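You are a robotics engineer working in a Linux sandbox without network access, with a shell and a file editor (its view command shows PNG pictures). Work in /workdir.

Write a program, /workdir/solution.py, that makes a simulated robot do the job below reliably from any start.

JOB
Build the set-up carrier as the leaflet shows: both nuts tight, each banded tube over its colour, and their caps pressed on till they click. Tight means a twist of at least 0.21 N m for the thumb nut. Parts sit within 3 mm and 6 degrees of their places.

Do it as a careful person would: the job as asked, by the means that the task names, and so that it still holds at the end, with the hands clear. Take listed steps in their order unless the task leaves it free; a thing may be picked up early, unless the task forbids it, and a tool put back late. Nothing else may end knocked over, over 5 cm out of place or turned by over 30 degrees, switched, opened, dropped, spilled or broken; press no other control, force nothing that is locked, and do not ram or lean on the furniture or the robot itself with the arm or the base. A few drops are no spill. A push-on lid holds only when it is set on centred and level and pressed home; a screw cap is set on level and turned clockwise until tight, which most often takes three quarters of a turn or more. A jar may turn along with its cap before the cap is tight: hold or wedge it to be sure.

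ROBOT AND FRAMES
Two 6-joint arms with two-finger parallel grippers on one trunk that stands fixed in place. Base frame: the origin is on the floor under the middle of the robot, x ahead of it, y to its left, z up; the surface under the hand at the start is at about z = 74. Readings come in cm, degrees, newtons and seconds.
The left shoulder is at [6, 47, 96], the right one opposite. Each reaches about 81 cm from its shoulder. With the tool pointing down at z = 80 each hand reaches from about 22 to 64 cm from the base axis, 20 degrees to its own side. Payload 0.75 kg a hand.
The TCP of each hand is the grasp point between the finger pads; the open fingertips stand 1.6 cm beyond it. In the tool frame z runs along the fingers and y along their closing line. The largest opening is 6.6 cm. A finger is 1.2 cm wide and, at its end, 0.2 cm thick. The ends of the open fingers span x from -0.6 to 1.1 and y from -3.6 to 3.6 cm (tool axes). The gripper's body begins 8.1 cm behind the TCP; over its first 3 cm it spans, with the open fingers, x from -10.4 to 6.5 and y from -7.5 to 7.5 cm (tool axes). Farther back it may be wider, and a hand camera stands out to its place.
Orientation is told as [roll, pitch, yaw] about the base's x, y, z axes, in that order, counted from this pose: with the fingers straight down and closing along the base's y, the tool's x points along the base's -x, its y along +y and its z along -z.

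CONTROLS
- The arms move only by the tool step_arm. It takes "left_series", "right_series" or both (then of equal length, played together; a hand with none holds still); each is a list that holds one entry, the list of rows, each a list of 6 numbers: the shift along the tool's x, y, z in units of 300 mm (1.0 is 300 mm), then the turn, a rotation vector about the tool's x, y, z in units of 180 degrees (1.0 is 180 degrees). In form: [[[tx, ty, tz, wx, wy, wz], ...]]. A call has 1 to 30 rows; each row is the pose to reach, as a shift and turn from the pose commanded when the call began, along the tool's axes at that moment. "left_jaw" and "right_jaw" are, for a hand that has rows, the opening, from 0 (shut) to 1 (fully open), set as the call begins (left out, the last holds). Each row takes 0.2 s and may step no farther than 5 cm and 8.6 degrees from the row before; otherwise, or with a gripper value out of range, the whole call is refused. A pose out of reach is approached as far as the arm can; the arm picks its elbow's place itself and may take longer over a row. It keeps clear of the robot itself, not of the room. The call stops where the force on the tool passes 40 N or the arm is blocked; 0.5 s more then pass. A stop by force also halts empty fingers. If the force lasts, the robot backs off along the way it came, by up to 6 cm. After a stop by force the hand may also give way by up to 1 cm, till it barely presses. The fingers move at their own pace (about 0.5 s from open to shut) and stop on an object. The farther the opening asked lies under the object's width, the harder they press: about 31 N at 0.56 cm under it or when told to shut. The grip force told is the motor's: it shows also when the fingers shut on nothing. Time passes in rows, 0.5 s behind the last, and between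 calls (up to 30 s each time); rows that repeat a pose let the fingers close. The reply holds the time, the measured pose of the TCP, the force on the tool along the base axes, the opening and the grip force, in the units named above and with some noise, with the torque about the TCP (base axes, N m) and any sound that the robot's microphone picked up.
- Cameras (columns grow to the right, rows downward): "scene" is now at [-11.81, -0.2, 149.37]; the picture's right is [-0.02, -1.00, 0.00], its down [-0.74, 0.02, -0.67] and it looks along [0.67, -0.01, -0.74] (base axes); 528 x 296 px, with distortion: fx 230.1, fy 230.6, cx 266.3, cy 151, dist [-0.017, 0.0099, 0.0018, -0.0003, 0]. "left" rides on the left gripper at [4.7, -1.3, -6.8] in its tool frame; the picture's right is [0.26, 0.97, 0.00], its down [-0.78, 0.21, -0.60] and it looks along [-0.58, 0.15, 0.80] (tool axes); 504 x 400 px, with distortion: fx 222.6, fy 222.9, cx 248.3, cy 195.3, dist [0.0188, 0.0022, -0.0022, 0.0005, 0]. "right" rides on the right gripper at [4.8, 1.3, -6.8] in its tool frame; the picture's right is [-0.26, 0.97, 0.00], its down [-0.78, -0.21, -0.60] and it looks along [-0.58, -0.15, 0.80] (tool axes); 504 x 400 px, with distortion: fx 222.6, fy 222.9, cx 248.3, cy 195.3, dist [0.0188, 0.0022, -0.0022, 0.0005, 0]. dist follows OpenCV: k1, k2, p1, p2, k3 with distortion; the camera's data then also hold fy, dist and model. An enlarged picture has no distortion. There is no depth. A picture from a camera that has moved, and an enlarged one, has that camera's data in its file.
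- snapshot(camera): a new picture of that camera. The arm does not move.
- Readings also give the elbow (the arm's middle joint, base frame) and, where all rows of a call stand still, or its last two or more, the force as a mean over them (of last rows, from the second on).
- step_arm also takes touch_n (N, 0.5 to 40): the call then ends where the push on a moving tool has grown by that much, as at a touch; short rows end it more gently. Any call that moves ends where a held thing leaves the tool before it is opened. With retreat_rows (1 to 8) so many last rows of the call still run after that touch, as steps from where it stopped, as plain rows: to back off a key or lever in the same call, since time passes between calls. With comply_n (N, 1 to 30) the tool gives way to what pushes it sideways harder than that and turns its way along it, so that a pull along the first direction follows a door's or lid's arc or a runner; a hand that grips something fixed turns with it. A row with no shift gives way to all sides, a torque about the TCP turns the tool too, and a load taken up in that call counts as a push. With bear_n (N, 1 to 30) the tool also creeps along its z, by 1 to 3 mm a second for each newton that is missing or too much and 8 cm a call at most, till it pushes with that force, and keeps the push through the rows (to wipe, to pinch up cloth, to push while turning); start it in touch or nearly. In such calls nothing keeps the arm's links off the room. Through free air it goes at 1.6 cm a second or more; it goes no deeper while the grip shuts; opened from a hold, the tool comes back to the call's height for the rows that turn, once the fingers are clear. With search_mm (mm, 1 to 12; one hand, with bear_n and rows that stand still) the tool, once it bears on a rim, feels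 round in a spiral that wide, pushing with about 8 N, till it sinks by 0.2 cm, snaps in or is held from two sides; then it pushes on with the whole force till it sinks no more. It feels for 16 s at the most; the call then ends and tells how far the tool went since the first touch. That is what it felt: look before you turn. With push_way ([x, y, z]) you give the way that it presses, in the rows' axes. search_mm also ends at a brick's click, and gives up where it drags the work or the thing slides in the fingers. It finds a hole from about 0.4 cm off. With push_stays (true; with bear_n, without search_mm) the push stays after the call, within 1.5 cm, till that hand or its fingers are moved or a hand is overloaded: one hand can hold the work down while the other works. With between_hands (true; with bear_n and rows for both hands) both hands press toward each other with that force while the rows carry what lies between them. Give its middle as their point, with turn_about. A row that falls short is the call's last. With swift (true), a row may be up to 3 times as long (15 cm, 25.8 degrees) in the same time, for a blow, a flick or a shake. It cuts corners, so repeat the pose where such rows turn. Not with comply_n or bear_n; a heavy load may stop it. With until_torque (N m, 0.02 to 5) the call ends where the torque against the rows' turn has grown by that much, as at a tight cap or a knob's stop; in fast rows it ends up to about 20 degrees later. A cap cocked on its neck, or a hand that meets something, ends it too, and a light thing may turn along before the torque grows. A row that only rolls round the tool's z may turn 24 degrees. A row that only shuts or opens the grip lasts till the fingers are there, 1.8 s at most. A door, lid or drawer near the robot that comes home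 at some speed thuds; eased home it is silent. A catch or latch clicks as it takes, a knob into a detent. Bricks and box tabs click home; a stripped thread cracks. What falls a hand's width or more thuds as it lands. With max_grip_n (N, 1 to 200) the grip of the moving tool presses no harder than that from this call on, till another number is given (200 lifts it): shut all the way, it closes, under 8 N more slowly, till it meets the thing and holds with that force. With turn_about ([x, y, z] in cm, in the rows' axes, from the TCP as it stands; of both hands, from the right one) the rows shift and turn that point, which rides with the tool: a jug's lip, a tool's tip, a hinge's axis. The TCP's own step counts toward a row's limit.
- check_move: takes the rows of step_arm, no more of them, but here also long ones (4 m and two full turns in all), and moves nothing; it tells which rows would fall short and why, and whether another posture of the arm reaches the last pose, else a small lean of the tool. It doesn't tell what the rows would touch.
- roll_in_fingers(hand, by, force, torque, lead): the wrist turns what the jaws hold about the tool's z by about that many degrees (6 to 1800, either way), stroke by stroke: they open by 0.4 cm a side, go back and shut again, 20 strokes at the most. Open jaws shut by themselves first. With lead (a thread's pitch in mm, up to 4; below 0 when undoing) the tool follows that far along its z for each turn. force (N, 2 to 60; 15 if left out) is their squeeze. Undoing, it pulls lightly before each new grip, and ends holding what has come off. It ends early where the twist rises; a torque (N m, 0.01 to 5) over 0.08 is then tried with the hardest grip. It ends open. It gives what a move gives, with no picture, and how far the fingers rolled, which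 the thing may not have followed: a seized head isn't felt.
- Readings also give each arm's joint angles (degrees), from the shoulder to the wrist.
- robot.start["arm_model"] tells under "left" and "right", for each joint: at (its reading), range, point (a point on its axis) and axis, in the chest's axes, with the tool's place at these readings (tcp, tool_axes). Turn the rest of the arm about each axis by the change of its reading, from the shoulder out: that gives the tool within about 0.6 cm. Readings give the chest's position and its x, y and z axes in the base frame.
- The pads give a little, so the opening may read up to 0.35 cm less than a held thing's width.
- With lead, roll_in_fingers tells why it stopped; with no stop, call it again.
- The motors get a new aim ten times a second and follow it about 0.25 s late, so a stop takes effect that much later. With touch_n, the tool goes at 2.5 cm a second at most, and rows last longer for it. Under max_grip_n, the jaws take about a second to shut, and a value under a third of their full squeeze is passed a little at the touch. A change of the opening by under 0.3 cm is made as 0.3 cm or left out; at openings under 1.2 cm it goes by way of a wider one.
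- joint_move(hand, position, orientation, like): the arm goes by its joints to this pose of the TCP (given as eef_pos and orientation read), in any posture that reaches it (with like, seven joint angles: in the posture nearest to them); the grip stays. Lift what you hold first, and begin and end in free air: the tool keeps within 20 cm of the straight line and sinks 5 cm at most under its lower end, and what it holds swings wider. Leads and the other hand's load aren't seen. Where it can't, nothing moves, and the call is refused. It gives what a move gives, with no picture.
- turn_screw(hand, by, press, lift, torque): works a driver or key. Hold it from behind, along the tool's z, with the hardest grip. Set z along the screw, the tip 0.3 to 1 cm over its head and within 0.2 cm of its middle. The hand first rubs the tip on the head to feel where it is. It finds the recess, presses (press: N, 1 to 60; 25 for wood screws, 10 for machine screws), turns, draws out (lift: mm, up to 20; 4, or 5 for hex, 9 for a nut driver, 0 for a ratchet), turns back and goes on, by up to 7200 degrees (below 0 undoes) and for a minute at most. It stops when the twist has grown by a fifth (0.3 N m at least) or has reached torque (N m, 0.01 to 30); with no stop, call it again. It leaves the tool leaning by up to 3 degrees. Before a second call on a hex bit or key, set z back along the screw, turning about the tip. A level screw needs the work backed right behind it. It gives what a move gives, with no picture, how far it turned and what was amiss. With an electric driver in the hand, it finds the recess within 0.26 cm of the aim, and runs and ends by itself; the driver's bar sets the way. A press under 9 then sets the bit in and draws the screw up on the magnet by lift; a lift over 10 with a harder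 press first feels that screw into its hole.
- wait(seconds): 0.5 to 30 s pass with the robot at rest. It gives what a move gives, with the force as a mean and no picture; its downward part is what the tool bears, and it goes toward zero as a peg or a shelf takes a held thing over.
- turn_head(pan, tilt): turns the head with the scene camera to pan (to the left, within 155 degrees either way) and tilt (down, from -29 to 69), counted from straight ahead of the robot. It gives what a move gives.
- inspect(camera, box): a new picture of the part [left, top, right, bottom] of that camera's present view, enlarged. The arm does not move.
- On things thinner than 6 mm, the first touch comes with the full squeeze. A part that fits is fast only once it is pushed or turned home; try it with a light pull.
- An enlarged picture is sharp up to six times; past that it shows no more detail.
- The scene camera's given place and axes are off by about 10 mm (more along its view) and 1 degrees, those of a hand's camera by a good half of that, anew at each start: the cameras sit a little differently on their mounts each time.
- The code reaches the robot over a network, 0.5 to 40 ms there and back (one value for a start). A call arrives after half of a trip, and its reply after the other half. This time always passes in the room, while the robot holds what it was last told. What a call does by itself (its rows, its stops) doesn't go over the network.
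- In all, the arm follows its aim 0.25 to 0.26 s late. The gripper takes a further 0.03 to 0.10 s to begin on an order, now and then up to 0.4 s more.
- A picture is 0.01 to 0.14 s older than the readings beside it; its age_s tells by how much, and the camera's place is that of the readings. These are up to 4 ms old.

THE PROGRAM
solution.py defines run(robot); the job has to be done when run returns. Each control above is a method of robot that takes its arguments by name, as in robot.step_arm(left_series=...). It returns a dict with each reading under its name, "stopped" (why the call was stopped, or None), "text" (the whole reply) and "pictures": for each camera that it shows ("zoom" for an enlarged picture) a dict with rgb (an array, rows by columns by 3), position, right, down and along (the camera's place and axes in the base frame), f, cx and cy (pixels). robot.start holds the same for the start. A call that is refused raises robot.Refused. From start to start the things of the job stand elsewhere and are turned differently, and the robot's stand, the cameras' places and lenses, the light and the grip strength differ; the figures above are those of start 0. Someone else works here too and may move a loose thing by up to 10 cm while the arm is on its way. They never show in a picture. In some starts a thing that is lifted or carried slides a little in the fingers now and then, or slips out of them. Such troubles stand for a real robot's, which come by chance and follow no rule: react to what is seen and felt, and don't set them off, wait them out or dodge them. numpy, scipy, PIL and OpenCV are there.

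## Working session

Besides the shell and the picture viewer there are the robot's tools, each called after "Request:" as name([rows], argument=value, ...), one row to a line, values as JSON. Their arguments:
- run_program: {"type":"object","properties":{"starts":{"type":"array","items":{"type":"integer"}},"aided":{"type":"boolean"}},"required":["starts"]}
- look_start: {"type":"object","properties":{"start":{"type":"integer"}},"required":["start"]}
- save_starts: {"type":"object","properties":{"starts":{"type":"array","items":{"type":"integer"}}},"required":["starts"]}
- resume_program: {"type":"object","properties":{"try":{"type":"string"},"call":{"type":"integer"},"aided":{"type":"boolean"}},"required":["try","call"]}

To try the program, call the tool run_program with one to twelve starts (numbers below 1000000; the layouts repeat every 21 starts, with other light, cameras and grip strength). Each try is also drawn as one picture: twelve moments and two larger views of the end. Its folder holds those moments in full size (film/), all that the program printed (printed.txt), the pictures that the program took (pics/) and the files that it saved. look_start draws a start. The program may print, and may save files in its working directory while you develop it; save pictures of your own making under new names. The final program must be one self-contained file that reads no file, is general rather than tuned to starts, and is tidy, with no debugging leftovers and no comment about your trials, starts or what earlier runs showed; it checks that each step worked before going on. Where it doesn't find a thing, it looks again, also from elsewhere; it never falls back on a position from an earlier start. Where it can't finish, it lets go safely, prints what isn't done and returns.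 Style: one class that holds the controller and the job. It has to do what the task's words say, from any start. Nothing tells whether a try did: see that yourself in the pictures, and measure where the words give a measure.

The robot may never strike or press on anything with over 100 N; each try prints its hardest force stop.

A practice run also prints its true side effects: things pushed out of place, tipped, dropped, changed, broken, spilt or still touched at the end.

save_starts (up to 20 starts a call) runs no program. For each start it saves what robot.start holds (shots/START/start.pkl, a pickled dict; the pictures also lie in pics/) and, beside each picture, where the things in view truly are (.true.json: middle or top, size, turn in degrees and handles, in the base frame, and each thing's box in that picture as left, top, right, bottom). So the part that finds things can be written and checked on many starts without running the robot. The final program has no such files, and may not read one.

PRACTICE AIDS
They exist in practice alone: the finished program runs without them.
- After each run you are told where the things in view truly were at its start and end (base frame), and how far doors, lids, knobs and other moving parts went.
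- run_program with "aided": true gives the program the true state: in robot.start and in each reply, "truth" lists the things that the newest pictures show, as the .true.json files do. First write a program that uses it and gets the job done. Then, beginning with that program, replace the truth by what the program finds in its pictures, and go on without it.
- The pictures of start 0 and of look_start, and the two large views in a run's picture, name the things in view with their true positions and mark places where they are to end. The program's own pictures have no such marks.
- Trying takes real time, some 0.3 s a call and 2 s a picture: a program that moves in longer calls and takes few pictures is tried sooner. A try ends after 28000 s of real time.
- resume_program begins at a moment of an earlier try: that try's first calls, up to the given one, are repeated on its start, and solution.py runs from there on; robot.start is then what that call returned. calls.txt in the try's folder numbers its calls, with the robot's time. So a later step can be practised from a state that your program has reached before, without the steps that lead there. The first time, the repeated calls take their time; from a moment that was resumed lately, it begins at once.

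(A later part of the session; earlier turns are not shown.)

```bash
cd /workdir; ls; wc -l src/*.py; cat src/a_head.py
```

```text
__pycache__
dev
ed.py
lay.py
lg.py
mk.sh
mont.py
pics
rp.py
runs
shots
solution.py
src
src_ctx4
start0
undef.py
v
   447 src/a_head.py
   487 src/b_core.py
   237 src/c_parts.py
   296 src/d_grasp.py
   300 src/e_job.py
     9 src/x1.py
    22 src/x2.py
    15 src/x3.py
    14 src/x4.py
    17 src/x5.py
    17 src/x6.py
    20 src/x7.py
    13 src/x8.py
    14 src/x9.py
   113 src/z_dev.py
  2021 total
"""Builds the set-up carrier: cups, keeper plate, thumb nuts, tubes, caps.

Lengths are in cm and poses are 4 x 4 matrices. The working frame lies on the kit
board under the middle of the carrier, and goes along if that slides: x away from the
robot, y to the left, z up.
Every picture is matched to the kit's edges, which keeps each arm's calibration up
to date, and every part is measured where it lies, in the fingers and in its place.
"""
from functools import partial
from types import SimpleNamespace as Bag

import cv2
import numpy as np
from scipy.optimize import linear_sum_assignment
from scipy.spatial import ConvexHull
from scipy.spatial.transform import Rotation

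DEG = np.pi / 180
X, Y, Z = np.eye(3)
DOWN = np.diag([-1.0, 1.0, -1.0])
JOINTS = [0, 1, 3, 4, 5, 6]
STIFFNESS = np.array([200, 240, 210, 100, 110, 25]) * 100.0
UPPER_ARM, FOREARM, HAND, ELBOW_KINK = 30.59, 30.0, 20.0, 11.31 * DEG
REACH = 60.0  # From shoulder to wrist; a straighter arm is hard to steer.
JOLT = np.diag(np.r_[[0.3 * DEG] * 6, [0] * 6, 0.25, 0.25, 0.05] ** 2)  # What a bump may do to an arm's calibration.

BOARD_HEIGHT, TABLE, BED = 74.9, -0.9, 1.8
PLATE_SEAT, NUT_SEAT, TUBE_SEAT, CAP_SEAT = 2.65, 3.25, 2.6, 12.6
NUT_PITCH, NUT_RUN, NOTCH = 0.125, 0.7, 3.75
BOARD = (-21.5, 11.5, -35.0, 35.0)
PINS = (9.3, 3.1, -3.1, -9.3)
STUDS = (15.5, -15.5)
HOLDERS = ((-1.5, -23.5), (-1.5, -30.5), (6.5, -23.5), (6.5, -30.5))
PLATE_REST = (-13.5, 0.0, 1.4)
PLATE_SIZE, PLATE_PLAY = (-2.8, 2.8, -17.0, 17.0, 0.0, 0.6), 0.07

# Round parts: a stack of drums (radius, foot, top), further rings (radius, height, weight),
# the drum that stands for a taper and shows no edges, and the roughness of the outline.
SHAPES = {
    "cup": Bag(drums=((2.5, 0, 0.6), (2.0, 0.6, 5.3), (1.8, 5.3, 5.5)),
               rings=((1.3, 5.3, 1), (1.5, 5.5, 0.3), (1.8, 5.5, 0.3)), taper=2, rough=0.0),
    "nut": Bag(drums=((0.8, 0, 0.5), (1.44, 0.5, 1.6)), rings=((0.43, 0, 1), (0.43, 1.6, 1)), taper=None, rough=0.08),
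    "cap": Bag(drums=((1.4, 0, 0.2), (1.33, 0.2, 1.28), (1.22, 1.28, 1.4)), rings=(), taper=None, rough=0.0),
    "tube": Bag(drums=((1.245, 0, 5.75), (1.255, 5.75, 8.25), (1.1, 8.25, 9.7), (0.95, 9.7, 11.0)),
                rings=((0.85, 11.0, 1),), taper=2, rough=0.0),
    "pin": Bag(drums=((0.7, 0, 0.5), (0.5, 0.5, 0.7)), rings=(), taper=None, rough=0.0),
    "stud": Bag(drums=((1.2, 0, 0.85), (0.4, 0.85, 3.12)), rings=(), taper=None, rough=0.0),
}

# How parts are held: heights of the pads' middle on the part, its width, the tilt from which it rights
# itself, the height over its place from which it goes in, and the room left under it for sliding down.
HOLDS = {
    "cup": Bag(levels=(3.8, 4.5), width=4.0, rock=12, rise=1.15, slide=0.4),
    "nut": Bag(levels=(1.1, 1.25, 1.4), width=2.9, rock=22, rise=1.55, slide=0),
    "cap": Bag(levels=(0.85, 1.05, 1.25), width=2.7, rock=25, rise=1.5, slide=0),
    "tube": Bag(levels=(7.2, 8.2), width=2.5, rock=0, rise=5.2, slide=1.8),
    "plate": Bag(width=5.6, rise=5.15, slide=0),
}
PAD, TIP = np.array([0.3, 0.0, 1.0]), np.array([0.85, 0.0, 1.46])
LEANS = (-135, -120, -90, -75, -60, -45, -30, -20, -10, 0, 8, 16, 23, 29, 34, 39, 46, 54, 64, 75, 90, 105, 125, 140)

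# Cross-sections of a finger in the tool frame: z, x from, x to, outwards from, outwards to.
FINGER = ((1.5, -0.13, 0.86, 0.0, 0.17), (-3.4, -1.9, 1.85, 0.48, 2.35),
          (-5.3, -2.7, 3.0, 0.65, 2.8), (-8.1, -2.7, 2.9, 0.65, 2.8))


def unit(v):
    return v / (np.linalg.norm(v, axis=-1, keepdims=True) + 1e-12)


def length(v):
    return float(np.linalg.norm(v))


def ramp(v, low, high):
    return np.clip((v - low) / (high - low), 0, 1)


def turn(w):
    return cv2.Rodrigues(np.asarray(w, float))[0]


def frame(place=(0, 0, 0), axes=np.eye(3)):
    pose = np.eye(4)
    pose[:3, :3], pose[:3, 3] = axes, place
    return pose


def inverse(pose):
    return frame(-pose[:3, :3].T @ pose[:3, 3], pose[:3, :3].T)


def apply(pose, points):
    return np.asarray(points) @ pose[:3, :3].T + pose[:3, 3]


def shifted(pose, by):
    return frame(pose[:3, 3] + by, pose[:3, :3])


def nudged(pose, twist):
    return frame(pose[:3, 3] + twist[:3], turn(twist[3:]) @ pose[:3, :3])


def gap(to, start):
    """The shift and rotation vector that lead from one pose to another."""
    return np.r_[to[:3, 3] - start[:3, 3], Rotation.from_matrix(to[:3, :3] @ start[:3, :3].T).as_rotvec()]


def squared(axes):
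    u, _, vt = np.linalg.svd(axes)
    return u @ vt


def tilt(pose):
    return float(np.arccos(np.clip(pose[2, 2], -1, 1))) / DEG


def upright(axis):
    """The smallest rotation that takes z to the given axis."""
    hinge = np.cross(Z, axis)
    return turn((unit(hinge) if length(hinge) > 1e-6 else X) * np.arctan2(length(hinge), axis[2]))


def leaning(yaw, lean):
    """Tool axes with the fingers leaning out along the yaw, both in degrees."""
    return turn(Z * yaw * DEG) @ turn(-Y * lean * DEG) @ DOWN


def firmness(axes, place, angle):
    """Information matrix of a pose, from its spreads (cm, degrees) along the given axes."""
    both = np.kron(np.eye(2), axes)
    return both @ np.diag(np.r_[np.ones(3) * place, np.ones(3) * angle * DEG] ** -2.0) @ both.T


def height(kind):
    return SHAPES[kind].drums[-1][2]


def middle(part):
    return apply(part.pose, Z * (0.3 if part.kind == "plate" else height(part.kind) / 2))


# Edge samples are rows of: point (3), step to the next sample (3), weight, roughness.

def line(a, b, weight=1.0, step=0.4):
    a, b = np.array(a, float), np.array(b, float)
    n = max(2, int(length(b - a) / step))
    rows = np.zeros((n, 8))
    rows[:, :3], rows[:, 3:6], rows[:, 6] = a + np.outer((np.arange(n) + 0.5) / n, b - a), (b - a) / n, weight
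    return rows


def ring(x, y, z, radius, rough=0.0, weight=1.0):
    n = int(16 + 16 * radius)
    a = np.arange(n) * 2 * np.pi / n
    c, s = radius * np.cos(a), radius * np.sin(a)
    rows = np.zeros((n, 8))
    rows[:, 0], rows[:, 1], rows[:, 2] = x + c, y + s, z
    rows[:, 3], rows[:, 4], rows[:, 6], rows[:, 7] = -s * 2 * np.pi / n, c * 2 * np.pi / n, weight, rough
    return rows


def oblong(x0, x1, y0, y1, z, eye=None):
    """A level outline. Seen from an eye, the rims over visible walls count less."""
    walls = [False] * 4 if eye is None else [eye[1] < y0, eye[0] > x1, eye[1] > y1, eye[0] < x0]
    corners = [(x0, y0, z), (x1, y0, z), (x1, y1, z), (x0, y1, z), (x0, y0, z)]
    return np.vstack([line(corners[i], corners[i + 1], 0.2 if walls[i] else 1.0) for i in range(4)])


def moved(pose, rows):
    return np.c_[apply(pose, rows[:, :3]), rows[:, 3:6] @ pose[:3, :3].T, rows[:, 6:]]


def part_edges(kind, pose, eye):
    eye = apply(inverse(pose), eye)
    if kind == "plate":
        rows = [oblong(-2.78, 2.78, -16.98, 16.98, 0.6, eye)]
        rows += [ring(0, y, 0.6, 2.07) for y in PINS] + [ring(0, y, 0.6, 0.47) for y in STUDS]
        return moved(pose, np.vstack(rows))
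    shape = SHAPES[kind]
    rows = [ring(0, 0, z, r, weight=weight) for r, z, weight in shape.rings]
    for i, (r, z0, z1) in enumerate(shape.drums):
        if i == shape.taper:
            continue
        if i == 0 or r > shape.drums[i - 1][0] + 0.05:
            rows.append(ring(0, 0, z0, r, shape.rough))
        rows.append(ring(0, 0, z1, r, shape.rough))
        if z1 - z0 > 0.3 and length(eye[:2]) > r:
            for side in (1, -1):
                a = np.arctan2(eye[1], eye[0]) + side * np.arccos(r / length(eye[:2]))
                foot = r * np.array([np.cos(a), np.sin(a), 0])
                rows.append(line(foot + z0 * Z, foot + z1 * Z, step=0.25))
                rows[-1][:, 7] = shape.rough
    rows = np.vstack(rows)
    if kind == "tube":  # Its thin rim shows the inner edge on the near side and the outer edge on the far side.
        rows = rows[(rows[:, 2] < 11) | ((np.hypot(*rows[:, :2].T) < 0.9) == (rows[:, :2] @ unit(eye[:2]) > 0.1))]
    return moved(pose, rows)


def filling(kind):
    """Points that fill an upright part, from its centre; a tube's band is left out."""
    if kind == "tube":
        return np.vstack([ring(0, 0, z, 0.75)[::5, :3] for z in (-4.9, -3.6, -2.4, -1.2, -0.3, 3.4, 4.2, 5.0)])
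    radius = max(SHAPES[kind].drums, key=lambda drum: drum[2] - drum[1])[0]
    return np.vstack([ring(0, 0, z * height(kind), r * radius)[::k, :3]
                      for z in (-0.4, 0, 0.4) for r, k in ((0.9, 3), (0.5, 5))])


def finger_edges(opening):
    rows = []
    for side in (1, -1):
        near, far, back, outer, inner = (
            np.array([x, side * (opening / 2 + out), z]) for x, out, z in (
                (0.864, -0.01, 1.46), (-0.129, -0.01, 1.427), (0.864, 0.16, 1.46),
                (1.649, 1.939, -2.5), (-2.447, 0.638, -5.0)))
        rows += [line(near, far, step=0.08)[2:-2], line(back, outer, step=0.2)[1:], line(far, inner, step=0.3)[1:]]
    return np.vstack(rows)


# Solids are drums (radius, foot, top) or convex bodies (planes), each in a frame of its own.

def block(x0, x1, y0, y1, z0, z1, pose=np.eye(4)):
    planes = np.c_[np.vstack([-np.eye(3), np.eye(3)]), [x0, y0, z0, -x1, -y1, -z1]]
    corners = apply(pose, [(x, y, z) for x in (x0, x1) for y in (y0, y1) for z in (z0, z1)])
    return Bag(into=inverse(pose), planes=planes, drum=None, low=corners.min(0), high=corners.max(0))


def part_solids(kind, pose):
    if kind == "plate":
        return [Bag(holes=True, **vars(block(*PLATE_SIZE, pose)))]
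    solids = [block(-r, r, -r, r, z0, z1, pose) for r, z0, z1 in SHAPES[kind].drums]
    for solid in solids:
        solid.drum, solid.planes = -solid.planes[0, 3], solid.planes[[2, 5]]
    return solids


def finger_corners(opening, side):
    return np.array([[(x, side * (opening / 2 + out), z) for x in (x0, x1) for out in (u0, u1)]
                     for z, x0, x1, u0, u1 in FINGER])


def finger_solids(tool, opening):
    solids = []
    for side in (1, -1):
        corners = finger_corners(opening, side)
        for piece, margin in ((corners[:2], 0.1), (corners[1:], 0.2)):
            planes = np.unique(ConvexHull(piece.reshape(-1, 3)).equations.round(5), axis=0)
            solids.append(Bag(into=inverse(tool), planes=planes - [0, 0, 0, margin], drum=None))
    return solids


def hand_balls(opening, sign):
    """Balls (x, y, z, radius) that cover the hand in the tool frame."""
    balls = [(5.3, -1.4 * sign, -7.5, 1.9), (0, 0, -13, 3.8), (0, 0, -17, 3.8), (0, 0, -20, 3.8)]
    balls += [(x, y, -9.4, 1.7) for x in (-1.8, 0, 1.8) for y in np.linspace(-6.4, 6.4, 8)]
    balls += [(x, y, z, 1.9) for x in (-7.5, -10.5) for y in (-1, 1) for z in (-11.3, -13.5)]
    for side in (1, -1):
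        corners = finger_corners(opening, side)
        for i, n in enumerate((7, 2, 2)):
            for t in np.arange(n) / n:
                level = corners[i] * (1 - t) + corners[i + 1] * t
                balls += [(*p, 0.13 - 0.03 * p[2]) for p in np.vstack([level, (level[:2] + level[2:]) / 2])]
    return np.array(balls)


def pierced(solids, points, eye, beyond=False, inset=0.03):
    """Whether the lines from the points to the eye, or on beyond the points, cross a solid."""
    hit = np.zeros(len(points), bool)
    for solid in solids:
        p = apply(solid.into, points)
        d = apply(solid.into, eye) - p
        rate = d @ solid.planes[:, :3].T + 1e-12
        t = -(p @ solid.planes[:, :3].T + solid.planes[:, 3] + inset) / rate
        enter = np.maximum(np.where(rate < 0, t, -9).max(1), -9 if beyond else 0)
        leave = np.minimum(np.where(rate > 0, t, 9).min(1), 1)
        if solid.drum:
            a, b = (d[:, :2] ** 2).sum(1) + 1e-12, (p[:, :2] * d[:, :2]).sum(1)
            root = np.sqrt(np.maximum(b * b - a * ((p[:, :2] ** 2).sum(1) - (solid.drum - inset) ** 2), 0))
            enter, leave = np.maximum(enter, (-b - root) / a), np.minimum(leave, (root - b) / a)
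        if hasattr(solid, "holes"):
            ends = np.stack([p + d * enter[:, None], p + d * leave[:, None]])
            leave[(np.hypot(ends[..., :1], ends[..., 1:2] - PINS) < 2.04).all(0).any(1)] = -99
        hit |= enter < leave
    return hit


def distance(solids, points, most=6.0):
    least = np.full(points.shape[:-1], most)
    x, y, z = np.moveaxis(points, -1, 0).copy()
    for solid in solids:
        low, high = solid.low - most, solid.high + most
        near = (x > low[0]) & (x < high[0]) & (y > low[1]) & (y < high[1]) & (z < high[2])
        p = apply(solid.into, points[near])
        out = solid.planes[:, :3] @ p.T + solid.planes[:, 3:]
        if solid.drum:
            out = np.vstack([out, np.hypot(p[:, 0], p[:, 1]) - solid.drum])
        least[near] = np.minimum(least[near], np.linalg.norm(np.maximum(out, 0), axis=0) + np.minimum(out.max(0), 0))
    return least


# Pictures.

def make_view(picture):
    rgb = cv2.GaussianBlur(picture["rgb"].astype(np.float32), (0, 0), 0.7)
    r, g, b = np.moveaxis(rgb, 2, 0)
    axes = squared(np.stack([picture[k] for k in ("right", "down", "along")], 1))
    return Bag(rgb=rgb, layers=np.dstack([(r + g + b) / 3, 1.5 * (r - g), 1.5 * (b - (r + g) / 2)]),
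               pose=frame(picture["position"], axes), size=np.array(rgb.shape[1::-1]),
               focal=np.array([picture["f"], picture.get("fy", picture["f"])]),
               centre=np.array([picture["cx"], picture["cy"]]),
               dist=np.array(picture.get("dist", np.zeros(5)), float), fingers=[], tints={}, balance=np.ones(3))


def project(view, points):
    """Pixels of points, and whether they are in the picture."""
    c = (points - view.pose[:3, 3]) @ view.pose[:3, :3]
    depth = np.maximum(c[..., 2], 0.5)
    x, y = c[..., 0] / depth, c[..., 1] / depth
    k1, k2, p1, p2 = view.dist[:4]
    r = np.minimum(x * x + y * y, 4)
    g = 1 + k1 * r + k2 * r * r
    uv = np.stack([x * g + 2 * p1 * x * y + p2 * (r + 2 * x * x),
                   y * g + 2 * p2 * x * y + p1 * (r + 2 * y * y)], -1) * view.focal + view.centre
    return uv, (c[..., 2] > 1.5) & (r < 4) & ((uv > 3) & (uv < view.size - 4)).all(-1)


def pixels(image, uv):
    u, v = np.moveaxis(np.rint(uv).astype(int), -1, 0)
    return image[np.clip(v, 0, image.shape[0] - 1), np.clip(u, 0, image.shape[1] - 1)]


def tint(view, kind):
    """How well each pixel has the colour of this kind of part, from 0 to 1."""
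    if kind not in view.tints:
        r, g, b = np.moveaxis(view.rgb * view.balance, 2, 0)
        hue = (g - b) / np.maximum(r - b, 1)
        if kind == "cap":
            share = ramp((r - g) / (r + 20), 0.2, 0.34) * ramp(hue, 0.34, 0.22)
        elif kind == "tube":
            share = ramp(np.maximum(r, b) / np.median(g), 0.65, 0.4)
        else:
            share = ramp((r - b) / (r + 15), 0.3, 0.48) * ramp(hue, 0.35, 0.5)
        if kind == "nut":
            v, u = np.indices(r.shape)
            rays = np.dstack([(np.dstack([u, v]) - view.centre) / view.focal, np.ones(r.shape)]) @ view.pose[:3, :3].T
            x, y, _ = np.moveaxis(view.pose[:3, 3] - rays * view.pose[2, 3] / np.minimum(rays[..., 2:], -0.01), 2, 0)
            board = (x > BOARD[0] + 0.3) & (x < BOARD[1] - 0.3) & (np.abs(y) < BOARD[3] - 0.3)
            yellow = np.minimum(r - b, view.rgb[..., 0] - view.rgb[..., 2])
            share = np.maximum(share, board * ramp(view.rgb[..., :2].min(2), 205, 230) * ramp(yellow, 14, 26))
        view.tints[kind] = share.astype(np.float32)
    return view.tints[kind]


def silhouette(view, kind, pose, grow=0.0):
    mask = np.zeros(view.size[::-1], np.uint8)
    for r, z0, z1 in SHAPES[kind].drums:
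        points = apply(pose, np.vstack([ring(0, 0, z, r + grow)[:, :3] for z in (z0 - grow, z1 + grow)]))
        uv, inside = project(view, points)
        if inside.any():
            cv2.fillConvexPoly(mask, cv2.convexHull(np.rint(np.clip(uv, -3000, 3000)).astype(np.int32)), 1)
    return mask > 0


def match_edges(view, rows, span, pivot, layers=None):
    """Seeks an edge across each sample. Gives the Jacobian for a twist about the pivot,
    the offsets and their tolerance in pixels, the samples' weights and the edges' clearness."""
    uv, inside = project(view, rows[:, :3])
    rows, uv = rows[inside], uv[inside]
    if not len(rows):
        return np.zeros((0, 10))
    along = project(view, rows[:, :3] + 0.05 * rows[:, 3:6])[0] - uv
    weight = rows[:, 6] * np.minimum(np.linalg.norm(along, axis=1) * 4, 1.5)
    normal = unit(along)[:, ::-1] * [1, -1]
    pace = 0.5 if span < 7 else 1.0
    t = np.arange(-span - 1, span + 1.01, pace)
    grid = (uv[:, None] + normal[:, None] * t[:, None]).astype(np.float32)
    profile = np.atleast_3d(cv2.remap(view.layers if layers is None else layers, grid, None, cv2.INTER_CUBIC,
                                      borderMode=cv2.BORDER_REPLICATE))
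    slope = np.linalg.norm(profile[:, 2:] - profile[:, :-2], axis=2) / (2 * pace)
    before, here, after, t = slope[:, :-2], slope[:, 1:-1], slope[:, 2:], t[2:-2]
    peak = here * ((here >= before) & (here > after))
    best = np.arange(len(rows)), (np.sqrt(peak) * np.exp(-(t / span) ** 2)).argmax(1)
    offset = t[best[1]] + 0.5 * pace * np.clip(
        (before - after)[best] / np.minimum((before - 2 * here + after)[best], -1e-6), -1, 1)
    c = (rows[:, :3] - view.pose[:3, 3]) @ view.pose[:3, :3]
    scale = view.focal[0] / c[:, 2]
    pull = np.c_[normal, -(normal * c[:, :2]).sum(1) / c[:, 2]] * scale[:, None] @ view.pose[:3, :3].T
    return np.c_[pull, np.cross(rows[:, :3] - pivot, pull), offset, 0.3 * span + rows[:, 7] * scale,
                 weight, ramp(peak[best], 1.5, 5.5)]


def solve_edges(matches, prior, pull):
    """The robust twist that lays the samples on their edges, given a prior that pulls by a twist."""
    jac, (offset, tolerance, weight, clear) = matches[:, :6], matches[:, 6:].T
    twist = np.zeros(6)
    for loose in (2.5, 1.5, 1, 1):
        miss = (offset - jac @ twist) / tolerance
        w = weight * clear / (1 + (miss / loose) ** 2) ** 2 / (1.5 * tolerance) ** 2
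        info = jac.T @ (jac * w[:, None])
        twist = np.linalg.solve(info + prior, jac.T @ (w * offset) + prior @ pull)
    found = float((weight * clear * np.exp(-0.5 * miss ** 2)).sum())
    return Bag(twist=twist, info=info, found=found, sought=float(weight.sum()), share=found / (weight.sum() + 3))


# Arms.

def chain(arm, q):
    """The tool's pose and its Jacobian at these joint angles."""
    pose, axes, points = np.eye(4), np.zeros((6, 3)), np.zeros((6, 3))
    for i in range(6):
        axes[i], points[i] = pose[:3, :3] @ arm.axes[i], apply(pose, arm.points[i])
        r = turn(arm.axes[i] * (q[i] - arm.zero[i]))
        pose = pose @ frame(arm.points[i] - r @ arm.points[i], r)
    pose = pose @ arm.tool
    return pose, np.vstack([np.cross(axes, pose[:3, 3] - points).T, axes.T])


def lag(q, way=0.0):
    """How far joints that came this way rest beyond their command, by sag and friction."""
    reach = UPPER_ARM * np.sin(q[1] + ELBOW_KINK) + FOREARM * np.sin(q[1] + q[2])
    sag, friction = [0, 0.0265 * reach, 0.012 * reach, 0, 0.25, 0], [0.22, 0.0155 * reach, 0.3, 0.08, 0.1, 0.15]
    return (np.array(sag) - np.array(friction) * way) * DEG


def polish(arm, pose, q):
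    for _ in range(3):
        now, jac = chain(arm, q)
        jac[3:] *= HAND
        q = q + np.linalg.solve(jac.T @ jac + 0.05 * np.eye(6), jac.T @ (gap(pose, now) * np.repeat([1, HAND], 3)))
    return q


def angles(arm, pose):
    """Joint angles that bring the tool to a pose of the base frame, or as near as the arm reaches."""
    wrist = pose[:3, 3] - HAND * pose[:3, 2] - arm.points[1]
    d = np.clip(length(wrist), 10, REACH + 0.25)
    pose = shifted(pose, unit(wrist) * (d - length(wrist)))
    rise = np.arcsin(unit(wrist)[2]) + np.arccos((UPPER_ARM ** 2 + d * d - FOREARM ** 2) / (2 * UPPER_ARM * d))
    bend = np.arccos((d * d - UPPER_ARM ** 2 - FOREARM ** 2) / (2 * UPPER_ARM * FOREARM))
    heading = np.arctan2(wrist[1], wrist[0])
    forearm = turn(Z * heading) @ turn(Y * (np.pi / 2 - rise + bend))
    twist, pitch, roll = Rotation.from_matrix(forearm.T @ pose[:3, :3]).as_euler("ZYZ")
    q = np.array([heading, np.pi / 2 - rise - ELBOW_KINK, bend + ELBOW_KINK, twist, pitch, roll])
    return polish(arm, pose, q * [-arm.sign, 1, 1, -arm.sign, 1, -arm.sign])
```

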